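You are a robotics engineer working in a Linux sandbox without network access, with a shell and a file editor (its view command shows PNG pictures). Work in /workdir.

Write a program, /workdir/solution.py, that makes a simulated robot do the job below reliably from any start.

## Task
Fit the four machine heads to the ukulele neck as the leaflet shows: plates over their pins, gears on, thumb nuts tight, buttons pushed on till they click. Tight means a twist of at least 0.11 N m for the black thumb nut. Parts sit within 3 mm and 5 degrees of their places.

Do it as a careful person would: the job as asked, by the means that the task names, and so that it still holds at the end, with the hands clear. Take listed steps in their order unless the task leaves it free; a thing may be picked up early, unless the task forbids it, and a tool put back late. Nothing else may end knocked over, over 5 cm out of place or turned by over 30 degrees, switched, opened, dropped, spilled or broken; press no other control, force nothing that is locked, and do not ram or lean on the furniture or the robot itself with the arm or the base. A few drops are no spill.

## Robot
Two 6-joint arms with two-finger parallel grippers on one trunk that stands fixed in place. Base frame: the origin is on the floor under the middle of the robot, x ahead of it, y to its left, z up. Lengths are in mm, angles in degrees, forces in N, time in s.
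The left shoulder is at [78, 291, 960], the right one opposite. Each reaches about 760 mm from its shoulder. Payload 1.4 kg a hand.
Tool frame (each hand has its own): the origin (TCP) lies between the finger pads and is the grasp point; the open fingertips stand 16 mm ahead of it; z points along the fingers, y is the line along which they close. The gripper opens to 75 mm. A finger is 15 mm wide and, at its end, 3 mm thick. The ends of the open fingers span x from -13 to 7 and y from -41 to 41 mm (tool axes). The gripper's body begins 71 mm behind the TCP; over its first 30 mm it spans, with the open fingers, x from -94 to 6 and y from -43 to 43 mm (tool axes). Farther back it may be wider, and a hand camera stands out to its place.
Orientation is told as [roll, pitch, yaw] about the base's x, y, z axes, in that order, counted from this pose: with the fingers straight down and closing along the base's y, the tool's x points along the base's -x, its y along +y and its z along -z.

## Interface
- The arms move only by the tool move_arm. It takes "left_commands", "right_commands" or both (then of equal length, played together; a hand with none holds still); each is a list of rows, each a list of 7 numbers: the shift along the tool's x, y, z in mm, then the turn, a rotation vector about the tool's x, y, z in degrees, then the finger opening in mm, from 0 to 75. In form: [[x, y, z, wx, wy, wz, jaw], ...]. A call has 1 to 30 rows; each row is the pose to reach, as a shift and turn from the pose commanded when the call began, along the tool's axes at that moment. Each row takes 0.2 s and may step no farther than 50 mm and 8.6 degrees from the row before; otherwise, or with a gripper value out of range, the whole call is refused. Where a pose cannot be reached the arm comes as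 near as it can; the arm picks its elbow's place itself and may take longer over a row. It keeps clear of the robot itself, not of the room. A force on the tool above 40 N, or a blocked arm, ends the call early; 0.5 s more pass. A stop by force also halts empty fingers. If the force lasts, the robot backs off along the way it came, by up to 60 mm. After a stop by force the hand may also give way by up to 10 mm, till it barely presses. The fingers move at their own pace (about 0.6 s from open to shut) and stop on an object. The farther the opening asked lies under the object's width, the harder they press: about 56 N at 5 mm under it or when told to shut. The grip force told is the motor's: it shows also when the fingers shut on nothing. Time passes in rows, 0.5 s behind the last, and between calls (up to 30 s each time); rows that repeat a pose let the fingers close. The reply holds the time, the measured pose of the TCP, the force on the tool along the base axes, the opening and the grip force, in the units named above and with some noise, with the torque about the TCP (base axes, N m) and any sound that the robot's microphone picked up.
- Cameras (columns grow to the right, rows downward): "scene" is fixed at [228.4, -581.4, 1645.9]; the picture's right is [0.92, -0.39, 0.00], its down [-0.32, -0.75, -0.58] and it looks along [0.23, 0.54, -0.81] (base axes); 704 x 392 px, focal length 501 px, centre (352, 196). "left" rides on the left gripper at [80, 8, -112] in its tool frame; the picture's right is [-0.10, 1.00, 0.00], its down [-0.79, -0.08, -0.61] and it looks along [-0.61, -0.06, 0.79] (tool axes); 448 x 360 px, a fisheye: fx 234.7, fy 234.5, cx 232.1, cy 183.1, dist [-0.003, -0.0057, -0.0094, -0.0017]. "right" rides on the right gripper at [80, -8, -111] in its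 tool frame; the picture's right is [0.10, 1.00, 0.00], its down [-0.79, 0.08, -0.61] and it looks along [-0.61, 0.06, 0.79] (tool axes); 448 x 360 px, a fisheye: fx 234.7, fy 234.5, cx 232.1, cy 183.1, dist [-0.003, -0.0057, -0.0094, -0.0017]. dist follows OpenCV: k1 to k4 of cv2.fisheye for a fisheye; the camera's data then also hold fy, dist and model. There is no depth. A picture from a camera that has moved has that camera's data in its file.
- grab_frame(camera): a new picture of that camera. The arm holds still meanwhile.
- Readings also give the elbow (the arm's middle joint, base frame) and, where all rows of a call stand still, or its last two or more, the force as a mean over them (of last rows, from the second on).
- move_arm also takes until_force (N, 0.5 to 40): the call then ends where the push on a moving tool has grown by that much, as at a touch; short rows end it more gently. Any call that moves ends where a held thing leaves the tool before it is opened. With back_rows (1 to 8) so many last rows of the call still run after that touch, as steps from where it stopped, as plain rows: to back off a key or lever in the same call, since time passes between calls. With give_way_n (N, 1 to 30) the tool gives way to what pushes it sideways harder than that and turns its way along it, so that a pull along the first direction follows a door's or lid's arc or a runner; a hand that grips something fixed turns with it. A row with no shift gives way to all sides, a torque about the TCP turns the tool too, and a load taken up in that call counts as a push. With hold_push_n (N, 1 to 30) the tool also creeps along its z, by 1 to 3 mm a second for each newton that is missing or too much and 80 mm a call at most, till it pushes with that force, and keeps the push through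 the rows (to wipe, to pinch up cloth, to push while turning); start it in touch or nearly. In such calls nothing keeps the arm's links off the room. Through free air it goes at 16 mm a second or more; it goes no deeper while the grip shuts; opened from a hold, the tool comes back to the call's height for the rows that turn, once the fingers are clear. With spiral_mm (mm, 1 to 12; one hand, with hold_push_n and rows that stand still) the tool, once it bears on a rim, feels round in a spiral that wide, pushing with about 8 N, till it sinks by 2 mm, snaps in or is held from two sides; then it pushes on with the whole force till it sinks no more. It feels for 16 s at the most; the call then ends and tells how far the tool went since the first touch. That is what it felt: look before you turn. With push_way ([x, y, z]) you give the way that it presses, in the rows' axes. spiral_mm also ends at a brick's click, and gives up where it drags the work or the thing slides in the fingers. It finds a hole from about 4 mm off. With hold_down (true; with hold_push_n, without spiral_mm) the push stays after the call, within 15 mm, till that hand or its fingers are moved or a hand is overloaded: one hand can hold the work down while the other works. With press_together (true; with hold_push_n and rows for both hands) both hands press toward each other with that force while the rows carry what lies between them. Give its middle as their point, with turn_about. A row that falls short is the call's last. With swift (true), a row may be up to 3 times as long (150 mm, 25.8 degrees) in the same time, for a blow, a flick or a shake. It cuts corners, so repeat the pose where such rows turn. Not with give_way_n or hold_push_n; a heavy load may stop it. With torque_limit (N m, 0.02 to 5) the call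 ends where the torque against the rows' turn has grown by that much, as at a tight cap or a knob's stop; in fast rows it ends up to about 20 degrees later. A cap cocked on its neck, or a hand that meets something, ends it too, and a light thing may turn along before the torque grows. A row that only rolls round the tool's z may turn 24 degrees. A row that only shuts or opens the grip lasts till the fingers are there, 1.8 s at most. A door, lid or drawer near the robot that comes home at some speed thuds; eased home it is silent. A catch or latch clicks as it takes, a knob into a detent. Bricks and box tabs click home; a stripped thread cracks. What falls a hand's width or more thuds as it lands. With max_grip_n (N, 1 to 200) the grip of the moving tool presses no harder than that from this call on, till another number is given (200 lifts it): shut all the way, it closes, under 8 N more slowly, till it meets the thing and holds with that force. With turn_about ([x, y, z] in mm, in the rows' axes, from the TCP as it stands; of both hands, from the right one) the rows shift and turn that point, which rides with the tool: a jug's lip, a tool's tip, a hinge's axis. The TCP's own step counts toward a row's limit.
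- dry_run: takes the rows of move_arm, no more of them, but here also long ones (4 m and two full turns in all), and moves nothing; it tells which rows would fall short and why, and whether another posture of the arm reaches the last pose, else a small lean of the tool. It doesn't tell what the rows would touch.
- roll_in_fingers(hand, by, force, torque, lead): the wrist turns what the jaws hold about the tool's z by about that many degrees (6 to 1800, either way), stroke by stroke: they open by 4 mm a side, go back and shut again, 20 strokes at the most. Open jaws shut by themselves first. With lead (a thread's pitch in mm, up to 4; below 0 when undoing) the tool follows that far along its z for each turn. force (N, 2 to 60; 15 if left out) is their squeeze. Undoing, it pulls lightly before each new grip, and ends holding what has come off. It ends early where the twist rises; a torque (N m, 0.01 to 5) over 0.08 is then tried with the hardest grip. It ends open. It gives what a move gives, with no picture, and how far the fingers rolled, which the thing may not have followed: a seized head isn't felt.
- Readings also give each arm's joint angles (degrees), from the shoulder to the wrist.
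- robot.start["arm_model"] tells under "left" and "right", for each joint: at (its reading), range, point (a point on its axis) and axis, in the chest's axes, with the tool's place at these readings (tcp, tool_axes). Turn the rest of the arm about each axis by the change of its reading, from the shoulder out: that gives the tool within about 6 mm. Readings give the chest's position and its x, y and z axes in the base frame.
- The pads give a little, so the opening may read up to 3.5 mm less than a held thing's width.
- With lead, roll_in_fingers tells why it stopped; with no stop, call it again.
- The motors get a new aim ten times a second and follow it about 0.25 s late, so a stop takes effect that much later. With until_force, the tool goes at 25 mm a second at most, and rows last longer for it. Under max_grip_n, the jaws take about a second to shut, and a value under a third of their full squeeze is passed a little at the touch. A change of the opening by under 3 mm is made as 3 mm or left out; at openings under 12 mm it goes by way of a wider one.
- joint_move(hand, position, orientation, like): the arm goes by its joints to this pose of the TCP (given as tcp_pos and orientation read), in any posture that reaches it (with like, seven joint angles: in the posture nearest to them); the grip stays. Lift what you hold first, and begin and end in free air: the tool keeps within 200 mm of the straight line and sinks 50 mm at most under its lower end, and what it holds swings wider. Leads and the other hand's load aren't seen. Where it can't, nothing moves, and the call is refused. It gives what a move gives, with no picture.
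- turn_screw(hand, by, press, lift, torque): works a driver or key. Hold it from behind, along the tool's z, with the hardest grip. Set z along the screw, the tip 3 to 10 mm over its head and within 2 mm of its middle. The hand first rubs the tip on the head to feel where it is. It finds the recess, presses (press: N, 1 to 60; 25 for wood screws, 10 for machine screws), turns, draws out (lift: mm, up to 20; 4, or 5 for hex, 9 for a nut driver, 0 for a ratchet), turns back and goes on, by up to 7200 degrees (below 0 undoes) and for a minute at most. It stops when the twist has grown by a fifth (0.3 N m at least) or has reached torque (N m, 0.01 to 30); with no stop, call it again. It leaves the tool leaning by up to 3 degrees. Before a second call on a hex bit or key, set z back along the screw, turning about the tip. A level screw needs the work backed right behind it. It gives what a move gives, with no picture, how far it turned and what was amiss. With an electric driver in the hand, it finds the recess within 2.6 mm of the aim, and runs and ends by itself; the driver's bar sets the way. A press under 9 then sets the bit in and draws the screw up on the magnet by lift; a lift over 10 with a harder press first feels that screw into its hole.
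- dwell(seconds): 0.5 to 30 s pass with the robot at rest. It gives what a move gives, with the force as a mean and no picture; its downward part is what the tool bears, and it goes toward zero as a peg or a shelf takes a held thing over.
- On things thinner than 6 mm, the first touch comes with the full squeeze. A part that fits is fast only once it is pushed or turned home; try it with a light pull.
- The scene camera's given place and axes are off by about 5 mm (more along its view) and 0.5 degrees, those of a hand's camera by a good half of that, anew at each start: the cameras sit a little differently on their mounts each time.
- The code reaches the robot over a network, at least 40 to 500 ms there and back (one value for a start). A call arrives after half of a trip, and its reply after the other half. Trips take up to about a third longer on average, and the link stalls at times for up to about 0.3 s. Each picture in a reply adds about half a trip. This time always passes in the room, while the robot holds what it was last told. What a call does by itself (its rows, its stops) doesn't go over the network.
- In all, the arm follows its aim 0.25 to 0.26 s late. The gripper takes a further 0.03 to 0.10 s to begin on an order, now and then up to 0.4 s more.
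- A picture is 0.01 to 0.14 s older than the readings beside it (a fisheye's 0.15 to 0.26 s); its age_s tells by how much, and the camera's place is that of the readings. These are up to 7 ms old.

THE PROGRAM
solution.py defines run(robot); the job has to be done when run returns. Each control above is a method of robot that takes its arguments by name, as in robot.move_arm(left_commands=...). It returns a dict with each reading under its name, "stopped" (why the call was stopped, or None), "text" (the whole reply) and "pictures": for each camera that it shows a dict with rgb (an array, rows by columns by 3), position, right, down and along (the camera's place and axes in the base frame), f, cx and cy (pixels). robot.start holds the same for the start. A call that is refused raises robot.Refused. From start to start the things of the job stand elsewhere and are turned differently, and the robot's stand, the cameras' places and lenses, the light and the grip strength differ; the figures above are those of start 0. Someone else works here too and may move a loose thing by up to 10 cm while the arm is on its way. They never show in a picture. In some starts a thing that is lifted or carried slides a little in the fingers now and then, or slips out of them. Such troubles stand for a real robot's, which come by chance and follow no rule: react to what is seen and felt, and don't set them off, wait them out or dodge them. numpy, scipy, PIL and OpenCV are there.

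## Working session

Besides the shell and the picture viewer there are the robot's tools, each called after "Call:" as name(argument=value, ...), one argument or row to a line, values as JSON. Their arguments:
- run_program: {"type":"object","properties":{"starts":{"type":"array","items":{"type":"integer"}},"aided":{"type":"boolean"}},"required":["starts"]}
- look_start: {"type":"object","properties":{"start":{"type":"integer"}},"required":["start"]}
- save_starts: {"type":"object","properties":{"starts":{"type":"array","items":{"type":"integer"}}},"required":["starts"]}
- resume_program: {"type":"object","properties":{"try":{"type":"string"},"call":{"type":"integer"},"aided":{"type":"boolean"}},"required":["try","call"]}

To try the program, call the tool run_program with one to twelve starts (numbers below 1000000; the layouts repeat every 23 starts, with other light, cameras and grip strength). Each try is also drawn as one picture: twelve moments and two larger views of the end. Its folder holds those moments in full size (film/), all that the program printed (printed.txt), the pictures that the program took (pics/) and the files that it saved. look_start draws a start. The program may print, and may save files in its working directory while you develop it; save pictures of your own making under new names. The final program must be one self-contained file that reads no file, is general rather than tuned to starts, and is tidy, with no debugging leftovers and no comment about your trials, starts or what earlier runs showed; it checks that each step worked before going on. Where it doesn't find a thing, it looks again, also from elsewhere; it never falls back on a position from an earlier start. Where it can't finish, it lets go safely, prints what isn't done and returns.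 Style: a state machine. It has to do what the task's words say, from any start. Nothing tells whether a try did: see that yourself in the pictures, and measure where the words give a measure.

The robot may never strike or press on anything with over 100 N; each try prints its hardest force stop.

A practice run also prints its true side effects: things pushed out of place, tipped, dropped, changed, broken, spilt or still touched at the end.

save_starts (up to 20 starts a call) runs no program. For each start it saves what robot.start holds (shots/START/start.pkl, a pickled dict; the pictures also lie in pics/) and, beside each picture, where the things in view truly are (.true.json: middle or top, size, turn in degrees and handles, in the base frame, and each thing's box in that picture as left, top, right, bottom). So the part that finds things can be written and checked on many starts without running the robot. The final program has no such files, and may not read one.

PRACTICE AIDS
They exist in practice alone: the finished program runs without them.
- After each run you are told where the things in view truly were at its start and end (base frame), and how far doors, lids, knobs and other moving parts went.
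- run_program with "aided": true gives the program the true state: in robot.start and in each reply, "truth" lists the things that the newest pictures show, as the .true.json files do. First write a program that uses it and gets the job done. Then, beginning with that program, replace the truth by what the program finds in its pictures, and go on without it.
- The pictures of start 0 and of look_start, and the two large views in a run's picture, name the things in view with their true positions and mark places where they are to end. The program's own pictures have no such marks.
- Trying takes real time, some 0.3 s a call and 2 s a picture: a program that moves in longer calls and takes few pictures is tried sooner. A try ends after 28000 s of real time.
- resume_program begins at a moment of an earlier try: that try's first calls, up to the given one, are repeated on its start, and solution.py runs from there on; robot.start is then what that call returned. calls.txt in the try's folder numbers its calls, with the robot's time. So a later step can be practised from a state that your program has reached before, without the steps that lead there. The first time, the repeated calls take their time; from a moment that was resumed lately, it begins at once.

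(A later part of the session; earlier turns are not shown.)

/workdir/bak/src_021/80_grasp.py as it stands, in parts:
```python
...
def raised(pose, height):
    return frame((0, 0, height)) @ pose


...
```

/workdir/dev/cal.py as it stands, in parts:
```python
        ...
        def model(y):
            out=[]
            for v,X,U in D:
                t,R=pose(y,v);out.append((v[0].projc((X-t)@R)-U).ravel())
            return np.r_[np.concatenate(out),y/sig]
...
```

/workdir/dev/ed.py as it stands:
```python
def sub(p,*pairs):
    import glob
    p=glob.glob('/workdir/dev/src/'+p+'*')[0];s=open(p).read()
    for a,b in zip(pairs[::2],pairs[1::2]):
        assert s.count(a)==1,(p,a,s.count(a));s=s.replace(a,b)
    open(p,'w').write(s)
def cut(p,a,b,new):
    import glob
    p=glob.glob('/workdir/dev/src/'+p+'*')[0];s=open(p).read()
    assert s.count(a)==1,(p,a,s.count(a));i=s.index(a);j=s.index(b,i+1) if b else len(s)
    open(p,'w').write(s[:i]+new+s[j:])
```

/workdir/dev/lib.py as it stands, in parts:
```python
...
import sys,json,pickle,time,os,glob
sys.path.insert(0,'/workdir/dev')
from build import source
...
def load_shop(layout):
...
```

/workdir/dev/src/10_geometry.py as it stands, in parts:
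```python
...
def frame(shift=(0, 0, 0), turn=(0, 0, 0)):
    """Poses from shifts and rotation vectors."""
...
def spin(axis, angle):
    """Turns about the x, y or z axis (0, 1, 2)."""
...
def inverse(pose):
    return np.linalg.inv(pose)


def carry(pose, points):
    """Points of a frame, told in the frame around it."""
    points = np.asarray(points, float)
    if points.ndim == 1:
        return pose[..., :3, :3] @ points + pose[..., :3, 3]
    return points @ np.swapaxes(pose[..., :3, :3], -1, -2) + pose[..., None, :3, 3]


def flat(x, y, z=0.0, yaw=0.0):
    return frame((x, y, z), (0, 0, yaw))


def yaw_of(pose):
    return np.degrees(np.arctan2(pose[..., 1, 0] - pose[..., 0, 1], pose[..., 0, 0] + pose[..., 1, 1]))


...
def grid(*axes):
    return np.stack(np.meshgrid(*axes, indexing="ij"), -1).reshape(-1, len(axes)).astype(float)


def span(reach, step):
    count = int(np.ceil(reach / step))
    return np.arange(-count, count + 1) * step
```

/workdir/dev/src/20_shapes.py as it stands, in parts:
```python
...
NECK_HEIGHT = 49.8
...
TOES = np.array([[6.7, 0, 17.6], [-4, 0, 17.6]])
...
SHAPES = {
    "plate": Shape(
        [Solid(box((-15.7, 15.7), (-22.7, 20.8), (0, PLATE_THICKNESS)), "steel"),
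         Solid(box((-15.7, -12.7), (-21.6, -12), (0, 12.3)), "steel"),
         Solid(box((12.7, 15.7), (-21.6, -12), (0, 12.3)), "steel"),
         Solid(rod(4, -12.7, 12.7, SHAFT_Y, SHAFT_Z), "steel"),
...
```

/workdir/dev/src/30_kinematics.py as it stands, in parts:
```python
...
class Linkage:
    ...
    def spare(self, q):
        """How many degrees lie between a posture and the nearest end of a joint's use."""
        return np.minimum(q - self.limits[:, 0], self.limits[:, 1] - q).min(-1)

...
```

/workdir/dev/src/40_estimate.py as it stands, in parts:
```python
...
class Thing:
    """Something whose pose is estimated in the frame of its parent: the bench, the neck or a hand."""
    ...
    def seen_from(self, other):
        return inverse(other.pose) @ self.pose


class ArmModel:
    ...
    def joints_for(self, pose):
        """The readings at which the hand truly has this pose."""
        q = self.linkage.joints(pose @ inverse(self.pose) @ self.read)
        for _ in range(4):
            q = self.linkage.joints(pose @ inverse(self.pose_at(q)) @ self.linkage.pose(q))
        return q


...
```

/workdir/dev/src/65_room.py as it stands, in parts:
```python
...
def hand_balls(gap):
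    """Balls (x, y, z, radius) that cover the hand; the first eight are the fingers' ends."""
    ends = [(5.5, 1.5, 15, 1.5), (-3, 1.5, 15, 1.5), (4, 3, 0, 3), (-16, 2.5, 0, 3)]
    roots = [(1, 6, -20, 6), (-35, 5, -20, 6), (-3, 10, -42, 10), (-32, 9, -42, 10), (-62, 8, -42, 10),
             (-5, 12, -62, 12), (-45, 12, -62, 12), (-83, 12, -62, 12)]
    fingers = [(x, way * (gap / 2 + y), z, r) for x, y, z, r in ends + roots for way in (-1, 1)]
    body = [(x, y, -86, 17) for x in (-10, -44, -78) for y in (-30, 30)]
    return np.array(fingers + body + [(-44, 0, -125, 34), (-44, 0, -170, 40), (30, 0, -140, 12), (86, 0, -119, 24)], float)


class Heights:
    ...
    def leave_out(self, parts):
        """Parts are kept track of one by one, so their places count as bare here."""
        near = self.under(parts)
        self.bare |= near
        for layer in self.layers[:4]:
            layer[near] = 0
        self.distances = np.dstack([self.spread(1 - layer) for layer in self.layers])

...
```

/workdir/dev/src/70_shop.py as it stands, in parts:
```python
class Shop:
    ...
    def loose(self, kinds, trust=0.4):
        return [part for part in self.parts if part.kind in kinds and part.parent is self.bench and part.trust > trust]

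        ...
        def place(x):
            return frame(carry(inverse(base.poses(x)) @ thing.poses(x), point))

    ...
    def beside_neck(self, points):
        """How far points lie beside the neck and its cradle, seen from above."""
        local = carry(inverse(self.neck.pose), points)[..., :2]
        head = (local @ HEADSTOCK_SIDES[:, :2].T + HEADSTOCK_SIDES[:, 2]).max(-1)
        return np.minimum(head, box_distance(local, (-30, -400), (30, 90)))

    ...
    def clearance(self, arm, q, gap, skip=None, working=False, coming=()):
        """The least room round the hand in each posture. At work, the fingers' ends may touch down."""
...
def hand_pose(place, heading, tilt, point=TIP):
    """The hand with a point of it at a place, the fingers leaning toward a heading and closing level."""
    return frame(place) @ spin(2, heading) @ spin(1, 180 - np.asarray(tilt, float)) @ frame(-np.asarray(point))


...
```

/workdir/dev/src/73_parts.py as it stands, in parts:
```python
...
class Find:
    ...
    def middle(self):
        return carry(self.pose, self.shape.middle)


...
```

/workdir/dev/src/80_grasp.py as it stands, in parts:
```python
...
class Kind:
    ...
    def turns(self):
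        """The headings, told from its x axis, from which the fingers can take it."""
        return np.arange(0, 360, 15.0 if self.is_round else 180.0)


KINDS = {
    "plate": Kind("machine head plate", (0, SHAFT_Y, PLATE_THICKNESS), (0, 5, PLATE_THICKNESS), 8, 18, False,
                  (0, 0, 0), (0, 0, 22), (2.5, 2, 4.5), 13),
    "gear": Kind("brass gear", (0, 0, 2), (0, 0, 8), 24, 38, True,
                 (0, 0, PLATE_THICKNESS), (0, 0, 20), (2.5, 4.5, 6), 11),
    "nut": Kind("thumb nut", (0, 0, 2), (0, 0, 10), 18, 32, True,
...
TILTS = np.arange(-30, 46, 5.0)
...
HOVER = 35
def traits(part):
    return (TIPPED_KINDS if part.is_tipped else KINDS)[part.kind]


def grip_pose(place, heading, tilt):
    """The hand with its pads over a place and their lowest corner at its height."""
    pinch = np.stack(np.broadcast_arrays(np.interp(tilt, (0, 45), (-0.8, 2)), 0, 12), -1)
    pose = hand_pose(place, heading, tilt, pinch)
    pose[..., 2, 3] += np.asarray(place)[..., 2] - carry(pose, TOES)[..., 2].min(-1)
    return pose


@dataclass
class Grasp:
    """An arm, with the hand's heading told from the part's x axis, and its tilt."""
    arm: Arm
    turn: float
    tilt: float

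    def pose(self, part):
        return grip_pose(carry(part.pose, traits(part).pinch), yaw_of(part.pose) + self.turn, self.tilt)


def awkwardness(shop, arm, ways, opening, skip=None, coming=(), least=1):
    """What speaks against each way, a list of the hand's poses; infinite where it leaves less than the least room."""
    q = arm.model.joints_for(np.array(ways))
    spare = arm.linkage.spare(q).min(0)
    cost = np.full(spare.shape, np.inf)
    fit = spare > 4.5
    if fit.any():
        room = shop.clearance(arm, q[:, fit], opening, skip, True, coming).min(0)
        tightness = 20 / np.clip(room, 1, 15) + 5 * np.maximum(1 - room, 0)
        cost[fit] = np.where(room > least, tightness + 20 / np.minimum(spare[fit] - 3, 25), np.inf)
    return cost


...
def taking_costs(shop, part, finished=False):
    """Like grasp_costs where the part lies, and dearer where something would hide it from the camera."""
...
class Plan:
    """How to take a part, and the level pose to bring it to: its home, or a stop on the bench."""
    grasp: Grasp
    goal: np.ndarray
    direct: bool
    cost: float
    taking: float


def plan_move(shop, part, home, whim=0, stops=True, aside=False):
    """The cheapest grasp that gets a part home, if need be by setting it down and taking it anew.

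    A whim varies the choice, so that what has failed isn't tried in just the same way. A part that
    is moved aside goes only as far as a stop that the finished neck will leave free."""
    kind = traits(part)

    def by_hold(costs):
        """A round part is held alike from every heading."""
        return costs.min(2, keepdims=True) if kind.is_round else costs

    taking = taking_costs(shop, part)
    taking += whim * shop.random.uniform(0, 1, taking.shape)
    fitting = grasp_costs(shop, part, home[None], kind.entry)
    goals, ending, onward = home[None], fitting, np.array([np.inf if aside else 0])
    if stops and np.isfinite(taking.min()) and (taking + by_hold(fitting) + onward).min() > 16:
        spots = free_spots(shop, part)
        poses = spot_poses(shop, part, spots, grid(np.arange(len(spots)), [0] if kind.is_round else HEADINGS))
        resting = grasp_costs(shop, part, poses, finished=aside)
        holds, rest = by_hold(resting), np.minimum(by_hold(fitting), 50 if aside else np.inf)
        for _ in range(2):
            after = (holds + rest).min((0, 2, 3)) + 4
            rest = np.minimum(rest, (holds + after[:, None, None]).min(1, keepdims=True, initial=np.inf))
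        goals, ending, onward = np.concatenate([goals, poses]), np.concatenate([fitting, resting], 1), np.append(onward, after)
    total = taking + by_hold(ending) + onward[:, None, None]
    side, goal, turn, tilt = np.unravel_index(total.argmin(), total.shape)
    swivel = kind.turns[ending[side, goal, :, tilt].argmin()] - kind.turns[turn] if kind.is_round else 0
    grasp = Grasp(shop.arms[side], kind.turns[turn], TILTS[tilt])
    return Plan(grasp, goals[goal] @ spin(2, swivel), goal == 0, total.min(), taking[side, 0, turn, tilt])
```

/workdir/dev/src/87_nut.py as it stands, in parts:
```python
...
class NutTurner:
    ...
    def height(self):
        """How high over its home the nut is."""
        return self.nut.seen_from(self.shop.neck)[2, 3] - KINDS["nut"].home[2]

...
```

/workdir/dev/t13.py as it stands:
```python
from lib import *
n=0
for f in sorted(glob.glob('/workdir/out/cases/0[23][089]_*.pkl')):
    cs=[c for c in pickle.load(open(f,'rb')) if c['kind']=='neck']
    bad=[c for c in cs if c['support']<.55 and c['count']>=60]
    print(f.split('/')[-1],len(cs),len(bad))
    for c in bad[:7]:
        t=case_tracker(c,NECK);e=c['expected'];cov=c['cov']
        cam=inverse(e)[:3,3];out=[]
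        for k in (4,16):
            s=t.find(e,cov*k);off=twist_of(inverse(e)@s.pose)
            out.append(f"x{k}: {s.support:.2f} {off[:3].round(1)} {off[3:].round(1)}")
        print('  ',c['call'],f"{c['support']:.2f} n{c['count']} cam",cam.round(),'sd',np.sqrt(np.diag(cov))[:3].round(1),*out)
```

```bash
cd /workdir; sed -i "s/c\['count'\]>=60/len(case_tracker(c,NECK).outline(c['expected'])[0])>=60/; s/ n{c\['count'\]}//" dev/t13.py; python3 dev/t13.py 2>&1 | sed -E 's/ +/ /g' | cut -c1-190
```

```text
028_start25.pkl 206 14
 27 0.55 cam [ 58. 190. 106.] sd [3. 3.4 2.1] x4: 0.72 [ 1.7 -1.8 0.8] [-0.3 0.9 0.1] x16: 0.71 [ 1.7 -1.9 0.8] [-0.3 1. 0.1]
 315 0.55 cam [ 29. -31. 169.] sd [1.1 1.2 0.9] x4: 0.72 [-0.1 0.1 0.1] [ 0.1 -0. -0.1] x16: 0.72 [-0.1 0.1 0.1] [ 0.2 -0.1 -0.1]
 561 0.54 cam [ 75. -31. 143.] sd [1. 1.1 0.9] x4: 0.58 [ 0.3 -0.4 0.6] [-0.2 0. 0.8] x16: 0.60 [-0.2 -0. 0.7] [-0.5 -0. 1.6]
 582 0.53 cam [ 75. -31. 143.] sd [1. 1.1 0.9] x4: 0.59 [-0.3 0.6 0.6] [-0.2 0.1 0.9] x16: 0.59 [-1. 1. 0.6] [-0.5 -0.1 1.8]
 695 0.44 cam [ 61. -108. 169.] sd [1.1 1.1 0.9] x4: 0.77 [-0.2 -0.7 -0.1] [ 0.2 0.2 -0.4] x16: 0.79 [-0.5 -1.1 -1. ] [ 1. 0.6 -0.9]
 718 0.54 cam [ 60. -110. 143.] sd [1. 1. 0.9] x4: 0.72 [-2. -1.8 -3.6] [-0.3 0.5 0.1] x16: 0.73 [-2.3 -1.5 -4.9] [-0.3 0.6 0.1]
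 739 0.44 cam [ 60. -109. 142.] sd [1. 1. 0.9] x4: 0.61 [-1.9 -1. -2.6] [-0.2 0.4 0.3] x16: 0.58 [-2.1 -0.6 -4.1] [-0.2 0.5 0.3]
028_start29.pkl 177 4
 27 0.54 cam [ 61. 187. 107.] sd [3. 3.4 2.1] x4: 0.72 [-0.5 -2. -0.1] [-0.5 0.3 0.7] x16: 0.71 [-0.6 -2.2 -0.3] [-0.5 0.2 0.8]
 650 0.51 cam [ 56. -107. 141.] sd [1. 1.1 0.9] x4: 0.70 [-0.6 -1.7 -2.9] [-0.2 0.3 0. ] x16: 0.72 [-0.8 -1.6 -3.5] [-0.2 0.3 0. ]
 673 0.48 cam [ 57. -106. 143.] sd [1.1 1.1 0.9] x4: 0.75 [-0.6 -1.3 -2.6] [-0.2 0.2 0.1] x16: 0.73 [-0.8 -1.1 -3.3] [-0.2 0.3 0.1]
 682 0.52 cam [ 56. -105. 142.] sd [1. 1.1 0.9] x4: 0.74 [-0.9 -1.2 -2.6] [-0.2 0.3 0.1] x16: 0.67 [-1.1 -1.1 -3.2] [-0.2 0.3 0.1]
028_start30.pkl 202 22
 44 0.45 cam [-179. 78. 104.] sd [3.4 3.2 2.1] x4: 0.47 [ 2. 0.9 -1.4] [ 0.3 -0.2 0.1] x16: 0.47 [ 2.1 0.9 -1.4] [ 0.3 -0.3 0.1]
 70 0.44 cam [-207. -20. 64.] sd [1.6 1.7 1.6] x4: 0.51 [2. 0.8 0.1] [ 0.2 -0. -0.2] x16: 0.53 [ 5.5 2.8 -1.6] [ 0.2 0.1 -0.2]
 72 0.47 cam [-206. -20. 42.] sd [1.5 1.6 1.1] x4: 0.51 [ 1.8 -0.7 1. ] [ 0.4 -0.2 -0.3] x16: 0.49 [ 2.5 -0.3 0.8] [ 0.4 -0.1 -0.4]
 78 0.42 cam [-261. -57. 54.] sd [1.4 1.9 1.5] x4: 0.45 [-0.9 -0.4 0.5] [ 0. 0.1 -0. ] x16: 0.47 [-1.5 -0.7 0.6] [ 0. 0.4 -0.1]
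 159 0.47 cam [-202. 69. 92.] sd [1.2 1.4 1.2] x4: 0.45 [0.5 0.5 0.1] [-0. -0.1 -0. ] x16: 0.42 [0.6 0.1 0.2] [-0.3 -0.4 -0.5]
 164 0.31 cam [-203. 80. 93.] sd [1. 1.2 1. ] x4: 0.29 [ 0.2 0.8 -0.1] [ 0. -0. 0.1] x16: 0.29 [ 0.3 0.9 -0.1] [-0. -0.1 0.1]
 166 0.40 cam [-204. 79. 71.] sd [1. 1.1 0.9] x4: 0.42 [-0.1 1.2 -0.2] [0.1 0. 0.1] x16: 0.34 [-0.7 0.6 0.3] [-0. -0.1 -0.2]
028_start33.pkl 242 15
 26 0.51 cam [-183. 76. 105.] sd [3.4 3.2 2.1] x4: 0.53 [ 2.1 -1.4 -0.3] [-0. 0.3 -0.3] x16: 0.47 [ 4.5 -2.1 -7.3] [-0.9 7.8 -1.4]
 231 0.53 cam [-186. 175. 93.] sd [1.6 1.5 1.5] x4: 0.53 [ 0.9 -0.4 0.1] [-0.2 -0. -0. ] x16: 0.58 [ 2.3 -1.6 -0.8] [-0.6 -0. -0.3]
 236 0.49 cam [-188. 187. 91.] sd [1.3 1.3 1.2] x4: 0.48 [ 0.8 0.7 -0.3] [-0. -0. 0.1] x16: 0.50 [ 2.3 -1.3 -1.5] [-0.4 0.1 -0.3]
 260 0.51 cam [-194. -193. 76.] sd [1.7 1.2 1.5] x4: 0.57 [-0.6 1.1 0.4] [-0.1 -0.1 0.2] x16: 0.57 [-1. 1.3 0.5] [-0.1 -0.1 0.3]
 269 0.29 cam [ -49. -270. 65.] sd [1.5 1.4 1.5] x4: 0.42 [ 1.3 -0.5 -0.4] [-0.1 0.2 -0.5] x16: 0.41 [ 1.8 -0.1 -1. ] [-0.3 0.5 -1. ]
 320 0.42 cam [-259. 22. 105.] sd [1.3 1.7 1.4] x4: 0.48 [0. 1. 0.2] [0.2 0. 0. ] x16: 0.35 [ 4.6 -20.2 -2.7] [-1.2 0.4 -2.4]
 358 0.55 cam [-173. -112. 76.] sd [1.2 1.3 1.3] x4: 0.69 [-0.5 -0.5 0.5] [0.1 0. 0. ] x16: 0.70 [-0.5 -0.6 0.5] [0.2 0. 0.1]
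029_start23.pkl 249 16
 82 0.53 cam [-207. -46. 30.] sd [1.2 1.1 0.9] x4: 0.54 [-0.7 -0.5 0.3] [-0.1 0.1 -0.1] x16: 0.86 [ 7. 4.9 -9.2] [-0.3 9.9 0.3]
 87 0.50 cam [-208. -43. 46.] sd [1. 1. 0.8] x4: 0.66 [-0.1 0.2 0.9] [-0. -0. 0.2] x16: 0.67 [-0.6 -0.3 1.1] [-0. 0.1 0.3]
 89 0.48 cam [-321. -44. 33.] sd [1.2 1.8 1.5] x4: 0.62 [-0.8 -1. -6.4] [ 0.2 1.5 -0.2] x16: 0.86 [ 3.7 1.3 -3.8] [-0.2 5.2 0.4]
 95 0.51 cam [-211. 84. 37.] sd [1.5 1.8 1.6] x4: 0.52 [ 0.3 -1.7 1. ] [-0.1 -0.1 -0.1] x16: 0.52 [ 0.4 -1.8 1. ] [-0.1 -0.1 -0.1]
 97 0.46 cam [-211. 87. 16.] sd [1.2 0.9 0.8] x4: 0.47 [0.1 0.1 0.3] [ 0.1 -0. -0. ] x16: 0.75 [ 7.4 -0.9 -4.8] [-0.1 4.6 0.7]
 109 0.21 cam [ -53. -192. 58.] sd [1.4 1.6 1.6] x4: 0.52 [ 1.5 3.3 -0.8] [ 0.3 0.4 -0.5] x16: 0.52 [ 1.6 3.4 -0.8] [ 0.5 0.7 -0.5]
 117 0.28 cam [ -52. -193. 60.] sd [1.4 1.5 1.5] x4: 0.55 [ 0.5 2.5 -0.4] [ 0.3 0.5 -0.3] x16: 0.54 [ 0.7 2.8 -0.6] [ 0.6 0.9 -0.2]
029_start31.pkl 188 14
 269 0.54 cam [-131. -51. 79.] sd [0.6 0.7 0.6] x4: 0.74 [-0.1 -0.1 0.3] [ 0.3 -0. -0.2] x16: 0.70 [-0.1 -0.1 0.3] [ 0.4 -0.1 -0.2]
 296 0.45 cam [ 65. -167. 86.] sd [1.3 1.2 1. ] x4: 0.67 [-1.2 -1.3 -0.8] [-0.1 -0.4 1.4] x16: 0.68 [-0.8 -2.1 -0.1] [-0.4 -0.8 1.9]
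 298 0.30 cam [ 67. -167. 72.] sd [0.7 0.7 0.7] x4: 0.49 [-0.7 -0.1 -0.3] [0.8 0. 0.7] x16: 0.51 [-1.2 0.4 -0.8] [1.4 0.6 0.3]
 300 0.31 cam [ 66. -167. 74.] sd [0.7 0.7 0.7] x4: 0.49 [-0.8 -0.2 0.4] [1. 0. 0.6] x16: 0.54 [ 0.3 -1.4 1.9] [ 0.4 -0.6 1.4]
 302 0.35 cam [ 66. -168. 74.] sd [0.7 0.7 0.7] x4: 0.50 [-1.2 2.5 0.7] [ 0.6 0.2 -0.1] x16: 0.57 [-1.6 0.9 -1.1] [ 2.1 1. -0.3]
 306 0.31 cam [ 66. -167. 73.] sd [0.8 0.8 0.7] x4: 0.48 [-1.3 0.3 -0.5] [0.8 0.1 0.8] x16: 0.50 [-1.9 1. -0.7] [2. 0.9 0.1]
 313 0.25 cam [ 67. -169. 72.] sd [0.9 0.9 0.8] x4: 0.48 [-2.7 2.8 -0.7] [0.6 0.4 0.2] x16: 0.57 [-3.3 1.8 -2.4] [ 2. 1.4 -0.1]
029_start37.pkl 220 12
 271 0.46 cam [-231. -22. 32.] sd [0.9 1.3 1. ] x4: 0.47 [0.1 0.9 0.3] [ 0.5 0. -0.2] x16: 0.47 [-0.2 0.7 0.4] [ 0.6 -0. -0.2]
 321 0.55 cam [ 55. -120. 154.] sd [1.1 1.1 0.8] x4: 0.80 [-0.7 -0.5 -0.4] [0.3 0.3 0.2] x16: 0.82 [-0.8 -0.5 -1.1] [0.7 0.5 0.1]
 323 0.52 cam [ 54. -120. 143.] sd [0.6 0.6 0.6] x4: 0.77 [-0.1 0.2 -1.3] [0.2 0.1 0.2] x16: 0.80 [-0.2 0.6 -2.1] [0.5 0.4 0.2]
 330 0.41 cam [ 54. -120. 141.] sd [0.8 0.8 0.6] x4: 0.66 [-0.3 0.1 -1.6] [0.1 0.1 0.2] x16: 0.70 [-0.5 0.9 -3.2] [0.3 0.3 0.2]
 551 0.53 cam [ 82. -23. 165.] sd [1.1 1.1 0.8] x4: 0.82 [0.8 0.4 0.3] [0.2 0. 0.3] x16: 0.82 [0.9 0.2 0.4] [0.4 0.2 0.3]
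 594 0.48 cam [ 80. -24. 164.] sd [1.1 1.1 0.8] x4: 0.78 [0.1 0.4 0.1] [0.1 0.1 0.3] x16: 0.77 [0.2 0.3 0.3] [0.2 0.2 0.4]
 662 0.44 cam [ 68. -102. 167.] sd [1.1 1.1 0.8] x4: 0.58 [ 1. -0.4 0.2] [-0. -0.2 0.1] x16: 0.60 [ 0.9 -0.8 0.1] [ 0.3 0. -0.1]
029_start41.pkl 230 14
 76 0.45 cam [-206. 16. 50.] sd [1.5 2. 1.5] x4: 0.58 [-0.9 2. 3.6] [ 1.1 -0.1 -0.3] x16: 0.60 [-2.8 1.4 4.1] [1.3 0.2 0.5]
 78 0.44 cam [-209. 15. 30.] sd [0.9 0.8 0.7] x4: 0.44 [0. 0.4 0.2] [ 0.4 0.1 -0.2] x16: 0.45 [-2.8 -0.7 2.1] [ 0.2 -1.3 -0.4]
 83 0.40 cam [-209. 17. 48.] sd [0.9 0.9 0.8] x4: 0.56 [0.4 0.5 0.7] [ 0.4 -0.2 -0.1] x16: 0.55 [0.2 0.5 0.8] [ 0.4 -0.3 -0.2]
 306 0.47 cam [ 49. 33. 169.] sd [1. 1.1 0.8] x4: 0.73 [-0.3 0.8 0.5] [ 0.4 0. -0.3] x16: 0.81 [0.1 0. 1.4] [ 1.2 -0.2 -0.8]
 308 0.47 cam [ 48. 34. 156.] sd [0.5 0.6 0.7] x4: 0.84 [ 0.7 -0.2 1.1] [ 0. -0.1 -0.2] x16: 0.83 [ 0.6 -0.5 1. ] [ 0.5 0. -0.5]
 314 0.38 cam [ 52. 32. 156.] sd [0.7 0.7 0.7] x4: 0.71 [1.1 0.2 0.6] [-0. -0.1 0. ] x16: 0.78 [1.3 0. 0.9] [ 0.1 0.1 -0. ]
 318 0.53 cam [ 10. 204. 78.] sd [0.7 0.7 0.6] x4: 0.82 [ 0. 0.8 -0.3] [ 0.1 -0. -0. ] x16: 0.82 [ 0.1 0.9 -0.2] [ 0.1 -0.1 -0. ]
030_start46.pkl 101 6
 82 0.54 cam [-201. -58. 33.] sd [1.1 1. 0.9] x4: 0.58 [-0.1 0.5 -0.5] [0. 0.1 0. ] x16: 0.56 [ 2.6 3. -1.6] [ 0.2 0.4 -0.2]
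 89 0.50 cam [-325. -60. 36.] sd [1.4 1.8 2. ] x4: 0.39 [-1.1 -0.9 -3.5] [-0.4 0.5 0. ] x16: 0.51 [ 1.8 1.3 -2.4] [-0.4 2.5 -0.3]
 212 0.46 cam [-59. 219. 80.] sd [0.7 0.6 0.7] x4: 0.48 [-0. 0.2 0.5] [ 0. -0.1 -0. ] x16: 0.47 [-0.3 0.5 0.4] [ 0.3 -0.1 -0.1]
 226 0.52 cam [-179. 395. 119.] sd [1.8 1.4 1.7] x4: 0.52 [-0.3 -0.3 -0. ] [-0. 0.1 0. ] x16: 0.53 [-0.2 -0.6 -0.1] [-0. 0.2 0.1]
 247 0.51 cam [-299. 293. 122.] sd [1.8 1.4 1.8] x4: 0.51 [0.9 0.7 0.5] [ 0.2 -0.1 -0. ] x16: 0.51 [0.6 1.1 0.5] [ 0.3 -0.1 -0.1]
 277 0.51 cam [-229. 234. 14.] sd [1.7 1.2 2.3] x4: 0.55 [ 0.6 1.5 -3.5] [ 1. 0.3 -0. ] x16: 0.86 [-1.3 -1.3 -4.4] [ 1. 1.9 -0.5]
```

```bash
cd /workdir; cat > /tmp/e.py <<'E'
import sys; sys.path.insert(0,'/workdir/dev')
from ed import *
sub('65','''    fingers = [(x, way * (gap / 2 + y), z, r) for x, y, z, r in ends + roots for way in (-1, 1)]''',
'''    ridges = [(4.5, 5.5, -10, 2), (4.5, 9.5, -21, 2), (4.5, 13.5, -31, 2), (4.5, 17, -41, 2), (-47, 5, -28, 3), (-72, 7, -44, 4)]
    fingers = [(x, way * (gap / 2 + y), z, r) for x, y, z, r in ends + roots + ridges for way in (-1, 1)]''')
cut('80','def grip_pose','def awkwardness','''def grip_pose(place, heading, tilt):
    """The hand with its pads over a place and their lowest corner at its height."""
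    pinch = np.stack(np.broadcast_arrays(np.interp(tilt, (0, 45), (-0.8, 2)), 0, 12), -1)
    pose = hand_pose(place, heading, tilt, pinch)
    pose[..., 2, 3] += np.asarray(place)[..., 2] - carry(pose, TOES)[..., 2].min(-1)
    return pose


def canted_pose(place, heading, tilt, cant, beyond):
    """Like grip_pose, with one finger lower than the other and the pads some way beyond the place."""
    shift = np.stack(np.broadcast_arrays(beyond, 0, 0.15 * np.abs(cant)), -1)
    return frame(place) @ spin(2, heading) @ frame(shift) @ spin(0, cant) @ grip_pose((0, 0, 0), 0, tilt)


@dataclass
class Grasp:
    """An arm, with the hand's heading told from the part's x axis, its tilt and its opening, and more for tight corners."""
    arm: Arm
    turn: float
    tilt: float
    opening: float
    cant: float = 0
    beyond: float = 0

    def pose(self, part):
        return canted_pose(carry(part.pose, traits(part).pinch), yaw_of(part.pose) + self.turn, self.tilt, self.cant, self.beyond)


''')
sub('80','Grasp(shop.arms[side], kind.turns[turn], TILTS[tilt])','Grasp(shop.arms[side], kind.turns[turn], TILTS[tilt], kind.opening)',
'''    """How to take a part, and the level pose to bring it to: its home, or a stop on the bench."""''',
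'''    """How to take a part, and the level pose to bring it to: its home, a stop on the bench, or None for any bare spot."""''')
open('/workdir/dev/src/80_grasp.py','a').write('''

def plan_nip(shop, part):
    """The best way to take a round part out of a corner with the edges of the pads."""
    kind, nips = traits(part), []
    options = grid(np.arange(0, 360, 7.5), np.arange(-30, 53, 4), span(10, 5), (-9, -6, -3, 0, 4, 7))
    hands = canted_pose(carry(part.pose, kind.pinch), yaw_of(part.pose) + options[:, 0], *options.T[1:])
    taste = np.abs(options[:, 1] - 8) / 12 + (options[:, 2] / 6) ** 2 + (options[:, 3] / 4) ** 2 + 4
    for arm in shop.arms:
        costs = awkwardness(shop, arm, [hands, raised(hands, 17), raised(hands, HOVER)], kind.width + 10, part) + taste
        turn, tilt, cant, beyond = options[costs.argmin()]
        nips.append(Plan(Grasp(arm, turn, tilt, kind.width + 10, cant, beyond), None, False, costs.min(), costs.min()))
    return min(nips, key=lambda nip: nip.cost)
''')
E
python3 /tmp/e.py; cat > dev/t12.py <<'E'
"nips at cramped round parts"
from lib import *
for L in map(int,sys.argv[1:]):
    shop=load_shop(L)
    if L==0:
        for k,xy in (('nut',(53,17)),('gear',(53,-126))):
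            p=Thing(shop.belief,k,SHAPES[k],shop.bench,shop.neck.seen_from(shop.bench)@flat(*xy,-NECK_HEIGHT),np.zeros(6));p.trust=.8;shop.parts.append(p)
    shop.heights.leave_out(shop.loose(KINDS,.6))
    for k in ('gear','nut'):
      for p in sorted(shop.loose([k]),key=lambda p:-p.trust)[:4]:
        plain=taking_costs(shop,p).min()
        if plain<=15: continue
        loc=carry(inverse(shop.neck.pose),p.middle);t=time.time();n=plan_nip(shop,p);g=n.grasp;t=time.time()-t
        q=g.arm.model.joints_for(np.array([g.pose(p),raised(g.pose(p),17),raised(g.pose(p),35)]))
        print(f'L{L}',k,p.middle[:2].round(),'local',loc[:2].round(),'beside',shop.beside_neck(p.middle).round(),'plain',plain.round(),'nip',round(n.cost),
              g.arm.side,g.turn,g.tilt,g.cant,g.beyond,'room',shop.clearance(g.arm,q,g.opening,p,True).min().round(1),'spare',g.arm.linkage.spare(q).min().round(),f'{t:.0f}s') if np.isfinite(n.cost) else print(f'L{L}',k,p.middle[:2].round(),'local',loc[:2].round(),'plain',plain.round(),'no nip')
E
python3 dev/t12.py 0 2 4 5 6 8 9 10 11 > out/a.txt 2>&1 & python3 dev/t12.py 1 3 7 12 13 14 15 16 17 18 19 20 21 22 > out/b.txt 2>&1; wait; cat out/a.txt out/b.txt
```

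```text
L0 gear [ 595. -108.] local [  53. -126.] beside 23.0 plain inf nip 16 right 0.0 22.0 5.0 7.0 room 4.1 spare 11.0 6s
L0 nut [592.  35.] local [53. 17.] plain inf no nip
L4 nut [203. 246.] local [-243.  236.] beside 253.0 plain 16.0 nip 10 left 292.5 -26.0 -5.0 0.0 room 11.5 spare 40.0 11s
L5 nut [551. 244.] local [ 11. 285.] beside 192.0 plain inf nip 12 left 22.5 46.0 5.0 -3.0 room 6.2 spare 59.0 9s
L5 nut [609. -59.] local [ 69. -19.] beside 24.0 plain inf nip 23 right 0.0 26.0 10.0 7.0 room 3.4 spare 6.0 5s
L9 gear [747. 177.] local [202. 241.] beside 226.0 plain inf nip 18 left 7.5 50.0 -10.0 -3.0 room 6.1 spare 8.0 3s
L9 nut [ 600. -161.] local [  67. -102.] beside 37.0 plain 15.0 nip 9 right 352.5 18.0 5.0 0.0 room 11.3 spare 19.0 5s
L10 nut [463. -85.] local [-41. -96.] beside 11.0 plain inf nip 13 left 7.5 50.0 0.0 -3.0 room 4.9 spare 48.0 11s
L11 gear [673. 289.] local [129. 279.] beside 213.0 plain 16.0 nip 10 left 0.0 34.0 5.0 0.0 room 11.1 spare 25.0 4s
L12 nut [539. -72.] local [ 57. -31.] beside 12.0 plain inf nip 16 right 0.0 10.0 10.0 4.0 room 3.4 spare 15.0 8s
L14 gear [ 191. -295.] local [-200. -132.] beside 170.0 plain inf nip 13 right 60.0 -26.0 10.0 0.0 room 7.9 spare 38.0 9s
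L15 gear [583.  37.] local [42. 94.] beside 13.0 plain inf nip 17 left 82.5 -6.0 -10.0 7.0 room 5.1 spare 15.0 6s
L20 gear [744.  86.] local [209. 134.] plain inf no nip
L20 gear [595.  36.] local [60. 82.] beside 14.0 plain inf nip 14 left 30.0 26.0 -10.0 4.0 room 6.9 spare 17.0 5s
L20 nut [763. 132.] local [227. 180.] plain inf no nip
L21 gear [ 588. -121.] local [ 49. -79.] plain inf no nip
```

```bash
cd /workdir && wc -l dev/src/*.py && cat dev/src/90_machine.py
```

```text
    18 dev/src/00_head.py
    91 dev/src/10_geometry.py
   164 dev/src/20_shapes.py
    69 dev/src/30_kinematics.py
   174 dev/src/40_estimate.py
   232 dev/src/50_vision.py
   142 dev/src/60_arm.py
   147 dev/src/65_room.py
   236 dev/src/70_shop.py
   135 dev/src/73_parts.py
   154 dev/src/75_survey.py
   189 dev/src/80_grasp.py
   163 dev/src/82_slide.py
   246 dev/src/85_skills.py
    91 dev/src/86_stock.py
   167 dev/src/87_nut.py
   112 dev/src/88_button.py
   334 dev/src/90_machine.py
  2864 total


# --------------------------------------------------------------------------- the state machine

@dataclass
class Step:
    """One part to fit on one seat. Its part is the one that sits there so far."""
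    kind: str
    seat: int
    part: Thing = None
    done: bool = False
    setbacks: float = 0


class Job:
    """Each state is a method that does one thing, checks it and returns the next state."""

    PATIENCE = 8

    def __init__(self, robot):
        self.shop = Shop(robot)
        self.steps = {(kind, seat): Step(kind, seat) for kind in KINDS for seat in range(len(SEATS))}
        self.step, self.arm = self.steps["plate", 0], self.shop.arms[0]
        self.part = self.plan = self.goal = self.turner = self.leaflet_place = None
        self.aside, self.mishaps, self.pushes_left = False, 0, 3

    def run(self):
        state = self.survey
        while state is not None:
            note("STATE", state.__name__)  # dev
            try:
                state = state()
            except Trouble as trouble:
                print(f"{state.__name__}: {trouble}")
                note("TROUBLE", trouble)  # dev
                state = self.after_trouble(state)

    def after_trouble(self, state):
        if state == self.finish:
            return self.report
        if state not in (self.survey, self.recover, self.put_back):
            self.setback(1)
            return self.recover
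        self.mishaps += 1
        if self.mishaps >= 4:
            return self.finish
        return self.survey if state == self.survey else self.recover

    def setback(self, weight):
        if not self.aside:
            self.step.setbacks += weight
        if self.part is not None:
            self.part.balks += weight

    @property
    def home(self):
        """Where the present step's part belongs, in the neck's frame."""
        plate = self.steps["plate", self.step.seat].part
        if self.step.kind == "button" and plate is not None:
            return button_home(self.shop, plate)
        return SEATS[self.step.seat] @ frame(KINDS[self.step.kind].home)

    def is_due(self, step):
        below = list(KINDS)[:list(KINDS).index(step.kind)]
        return not step.done and step.setbacks < self.PATIENCE and all(self.steps[kind, step.seat].done for kind in below)

    def lacking(self, kind):
        return sum(step.kind == kind and step.part is None for step in self.steps.values())

    def likeliest(self, kind, trust=LIKELY):
        """The loose parts of a kind that are still needed."""
        return sorted(self.shop.loose([kind], trust), key=lambda part: 0.05 * part.balks - part.trust)[:self.lacking(kind)]

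    def is_in_the_way(self, part):
        """A part that has fallen on the headstock is, and one that the shafts will shut in."""
        shop = self.shop
        if not shop.on_bench(part):
            return part.balks < 6
        return not shop.fitted and part.balks < 3 and shop.beside_neck(part.middle) < 70 and taking_costs(shop, part, True).min() > 14

    # ---- getting ready

    def survey(self):
        shop = self.shop

        def unsure():
            return [kind for kind in KINDS if len(shop.loose([kind], 0.7)) < self.lacking(kind)]

        survey(shop)
        take_stock(shop, shop.survey, KINDS, shop.neck.pose[:3, 3], 480)
        if unsure():
            look_all_over(shop, unsure(), lambda found: not unsure())
        note("SURVEYED", *[(part.kind, round(float(part.trust), 2), *part.middle[:2].round().tolist()) for part in shop.parts])  # dev
        shop.heights, self.leaflet_place = Heights(shop), shop.leaflet.middle
        return self.choose

    def make_room(self):
        """The leaflet may stand too close behind the neck for a hand to get at the far shafts. It may go back by 42 mm."""
        shop = self.shop
        homes = shop.neck.pose @ np.array(SEATS[2:]) @ frame(KINDS["button"].home)
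        most = 42 - np.linalg.norm(shop.leaflet.middle - self.leaflet_place)
        distance = sum(wanted_room(shop, button, homes, most) for button in self.likeliest("button")[:1])
        self.pushes_left = self.pushes_left - 1 if distance else 0
        if distance:
            self.arm, hand = plan_push(shop, distance)
            push_leaflet(shop, self.arm, hand, distance)
        return self.choose

    def choose(self):
        """Take up the next step, once what is in the way has been moved aside."""
        shop, self.mishaps = self.shop, 0
        if self.pushes_left:
            return self.make_room
        step = self.step = next((step for step in self.steps.values() if self.is_due(step)), None)
        if step is None:
            return self.finish
        cramped = [part for kind in KINDS for part in self.likeliest(kind) if self.is_in_the_way(part)]
        self.aside = len(cramped) > 1 or any(part.kind != step.kind or not shop.on_bench(part) for part in cramped)
        if self.aside:
            self.part = min(cramped, key=lambda part: min(taking_costs(shop, part).min(), 50) + 20 * (part.kind == step.kind))
            self.step = self.steps[self.part.kind, np.argmin([np.linalg.norm(offset(shop, self.part, seat)[:2]) for seat in SEATS])]
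            return self.approach
        self.part = step.part
        if step.part is not None:
            return self.check

        def bother(part):
            direct = plan_move(shop, part, shop.neck.pose @ self.home, stops=False).cost
            return min(direct, 40) + min(taking_costs(shop, part).min(), 30) + 10 * (part.balks - part.trust)

        self.part = min(cramped or self.likeliest(step.kind, LIKELY if step.setbacks < 3 else 0.45), key=bother, default=None)
        return self.search if self.part is None else self.approach

    # ---- finding

    def search(self):
        """No part of the kind is known any more: look over the whole bench again."""
        self.setback(1)
        if not look_all_over(self.shop, [self.step.kind], bool):
            self.setback(2)
            print(f"search: no {KINDS[self.step.kind].name} is to be seen")
        return self.choose

    def approach(self):
        """Hover over the part and make sure of its kind and its pose."""
        shop, part = self.shop, self.part
        if self.step.setbacks >= self.PATIENCE and not self.aside:
            return self.choose
        shop.heights.leave_out([part] if part.trust > LIKELY else [])
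        plan = self.plan = plan_move(shop, part, shop.neck.pose @ self.home, int(part.balks), aside=self.aside or part.is_tipped)
        note("PLAN", part.kind, "aside" if self.aside else self.step.seat, part.middle, plan.grasp.arm.side, plan.grasp.turn, plan.grasp.tilt, plan.direct, plan.cost, plan.taking, plan.goal[:3, 3], yaw_of(plan.goal))  # dev
        taking = plan.taking if np.isfinite(plan.cost) else np.inf
        if taking > 25 and shop.on_bench(part):
            way_out = plan_slide(shop, part)
            note("SLIDE", way_out.cost, way_out.shift, way_out.aside)  # dev
            if way_out.cost < taking + 5:
                self.plan = way_out
                return self.slide_out
        if not np.isfinite(taking):
            raise Trouble(f"no hand can take the {KINDS[part.kind].name}")
        return self.hover(plan.grasp.arm, raised(plan.grasp.pose(part), HOVER), KINDS[part.kind].opening) or self.pick

    def hover(self, arm, pose, opening):
        """Go over the part and look. Returns the state to go on with if it doesn't lie as planned."""
        shop, part, before, shape = self.shop, self.part, self.part.pose, self.part.shape
        self.arm = arm
        shop.park(shop.other(arm))
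        shop.travel(arm, pose, opening)
        if not confirm(shop, shop.look(arm), part):
            return self.find_again
        change = twist_of(inverse(before) @ part.pose)
        if np.linalg.norm(change[:3]) > 15 or abs(change[5]) > 12 or part.shape is not shape:
            self.setback(0.25)
            return self.choose if self.aside else self.approach
        return None

    def find_again(self):
        """The part does not show where it was: look round that place. If it is there after all, it is shy."""
        shop, part, place = self.shop, self.part, self.part.middle
        self.setback(0.5)
        shop.parts.remove(part)
        self.part = None
        for other in newly_found(shop, part.kind, place):
            other.balks = part.balks
            other.is_shy = np.linalg.norm(other.middle - place) < 8 and other.trust > 0.6
        return self.choose

    # ---- moving parts

    def slide_out(self):
        """No hand gets round the part where it lies: slide it out with a fingertip."""
        self.setback(0.5)
        instead = self.hover(self.plan.arm, raised(self.plan.hand, 22), 0)
        if instead is None:
            slide(self.shop, self.part, self.plan)
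        return instead or self.choose

    def pick(self):
        shop, part, plan, is_round = self.shop, self.part, self.plan, traits(self.part).is_round
        self.goal = plan.goal @ spin(2, plan.grasp.turn * is_round)
        if plan.direct:
            self.goal = self.home @ spin(2, yaw_of(inverse(shop.neck.pose @ self.home) @ self.goal) * is_round)
        pick(shop, part, plan.grasp)
        if self.is_fast(6):
            return self.release
        lift_off(shop, self.arm)
        check_hold(shop, self.arm)
        return self.bring if plan.direct else self.restage

    def is_fast(self, within):
        """Draw the held part off its post or shaft, if it is that near to it. True if it doesn't come."""
        off = offset(self.shop, self.part, self.home)
        return np.linalg.norm(off[:2]) < within and abs(off[2]) < 25 and not draw_off(self.shop, self.arm, self.home)

    def restage(self):
        """Lay the part down where it can be taken in a better way."""
        set_down(self.shop, self.arm, resting_place(self.shop, self.arm) if self.part.is_tipped else self.goal)
        self.setback(0.4)
        return self.choose if self.aside else self.approach

    def bring(self):
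        shop, arm = self.shop, self.arm
        entry = self.goal @ frame(KINDS[self.part.kind].entry)
        shop.travel(arm, hand_for(arm, shop.neck.pose @ raised(entry, 12)))
        line_up(shop, arm, entry)
        return self.push_on if self.part.kind == "button" else self.put_on

    # ---- fitting

    def put_on(self):
        thread(self.shop, self.arm, self.goal)
        if self.part.kind != "nut":
            sink(self.shop, self.arm, self.goal)
        return self.release

    def push_on(self):
        pusher = ButtonPusher(self.shop, self.arm, self.steps["plate", self.step.seat].part)
        pusher.enter()
        pusher.push()
        return self.release

    def release(self):
        self.step.part = self.part
        self.shop.fitted.add((self.step.kind, self.step.seat))
        let_go(self.shop, self.arm, self.shop.neck, KINDS[self.part.kind].opening - 3)
        return self.check

    def check(self):
        """See whether the part sits in its place. A button has told so by its click."""
        return self.accept if self.part.kind == "button" or inspect(self.shop, self.arm, self.part, self.home) else self.look_closer

    def look_closer(self):
        """The part does not show in its place: find it anew from all round. It may sit well after all."""
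        shop, lost = self.shop, self.part
        self.setback(1)
        shop.parts.remove(lost)
        self.part = self.step.part = None
        for part in newly_found(shop, lost.kind, carry(shop.neck.pose @ self.home, (0, 0, 0))):
            part.balks = lost.balks
            if sits_well(shop, part, self.home):
                self.part = self.step.part = part
                return self.accept
        print(f"check: the {KINDS[lost.kind].name} is not in its place")
        return self.choose

    def accept(self):
        shop, part = self.shop, self.part
        height = np.clip(offset(shop, part, self.home)[2], 0, KINDS[part.kind].rest)
        part.put(shop.neck, raised(self.home, height), slack_of(part, ON_SEAT))
        if part.kind == "nut":
            self.turner = NutTurner(shop, part, self.steps["plate", self.step.seat].part, SEATS[self.step.seat])
            return self.run_down
        if part.kind == "gear":
            shop.landmarks.append(part)
        self.step.done = True
        return self.choose

    def run_down(self):
        self.arm = self.turner.arm
        self.turner.arrive()
        return self.tighten if self.turner.run_down() else self.straighten

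    def straighten(self):
        """The plate has turned on its pin: set it square while the nut is still loose."""
        arm, hand = plan_straightening(self.shop, SEATS[self.step.seat])
        if arm is not None:
            self.arm = arm
            straighten(self.shop, arm, hand)
        return self.run_down

    def tighten(self):
        if not any(self.turner.tighten() for _ in range(3)):
            raise Trouble("the thumb nut does not get tight")
        self.turner.sight()
        self.step.done = True
        return self.choose

    # ---- troubles and the end

    def recover(self):
        """Free the hand, and lay down or find again what it held."""
        shop, arm = self.shop, self.arm
        if holds(arm):
            return self.put_back
        lost = arm.held is not None
        if lost or shop.clearance(arm, arm.model.q, arm.gap) < 8:
            let_go(shop, arm, shop.bench, max(arm.gap, KINDS[self.step.kind].opening) if arm.gap > 1.5 else 6)
        if lost:
            lay(shop, self.part, self.part.pose, 1)
        return self.find_again if self.part is not None and self.part.parent is shop.bench and (lost or self.part.balks > 1) else self.choose

    def put_back(self):
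        """Take the held part off the neck, if it comes off, and lay it on the bench."""
        shop, arm = self.shop, self.arm
        if self.is_fast(25):
            return self.release
        arm.lift(15)
        set_down(shop, arm, resting_place(shop, arm))
        return self.choose

    def finish(self):
        for arm in self.shop.arms:
            if holds(arm):
                set_down(self.shop, arm, resting_place(self.shop, arm))
            self.shop.park(arm)
        return self.report

    def report(self):
        undone = [f"{KINDS[step.kind].name} {step.seat + 1}" for step in self.steps.values() if not step.done]
        print("Not done: " + ", ".join(undone) if undone else "All four machine heads are fitted.")


def run(robot):
    Job(robot).run()
```

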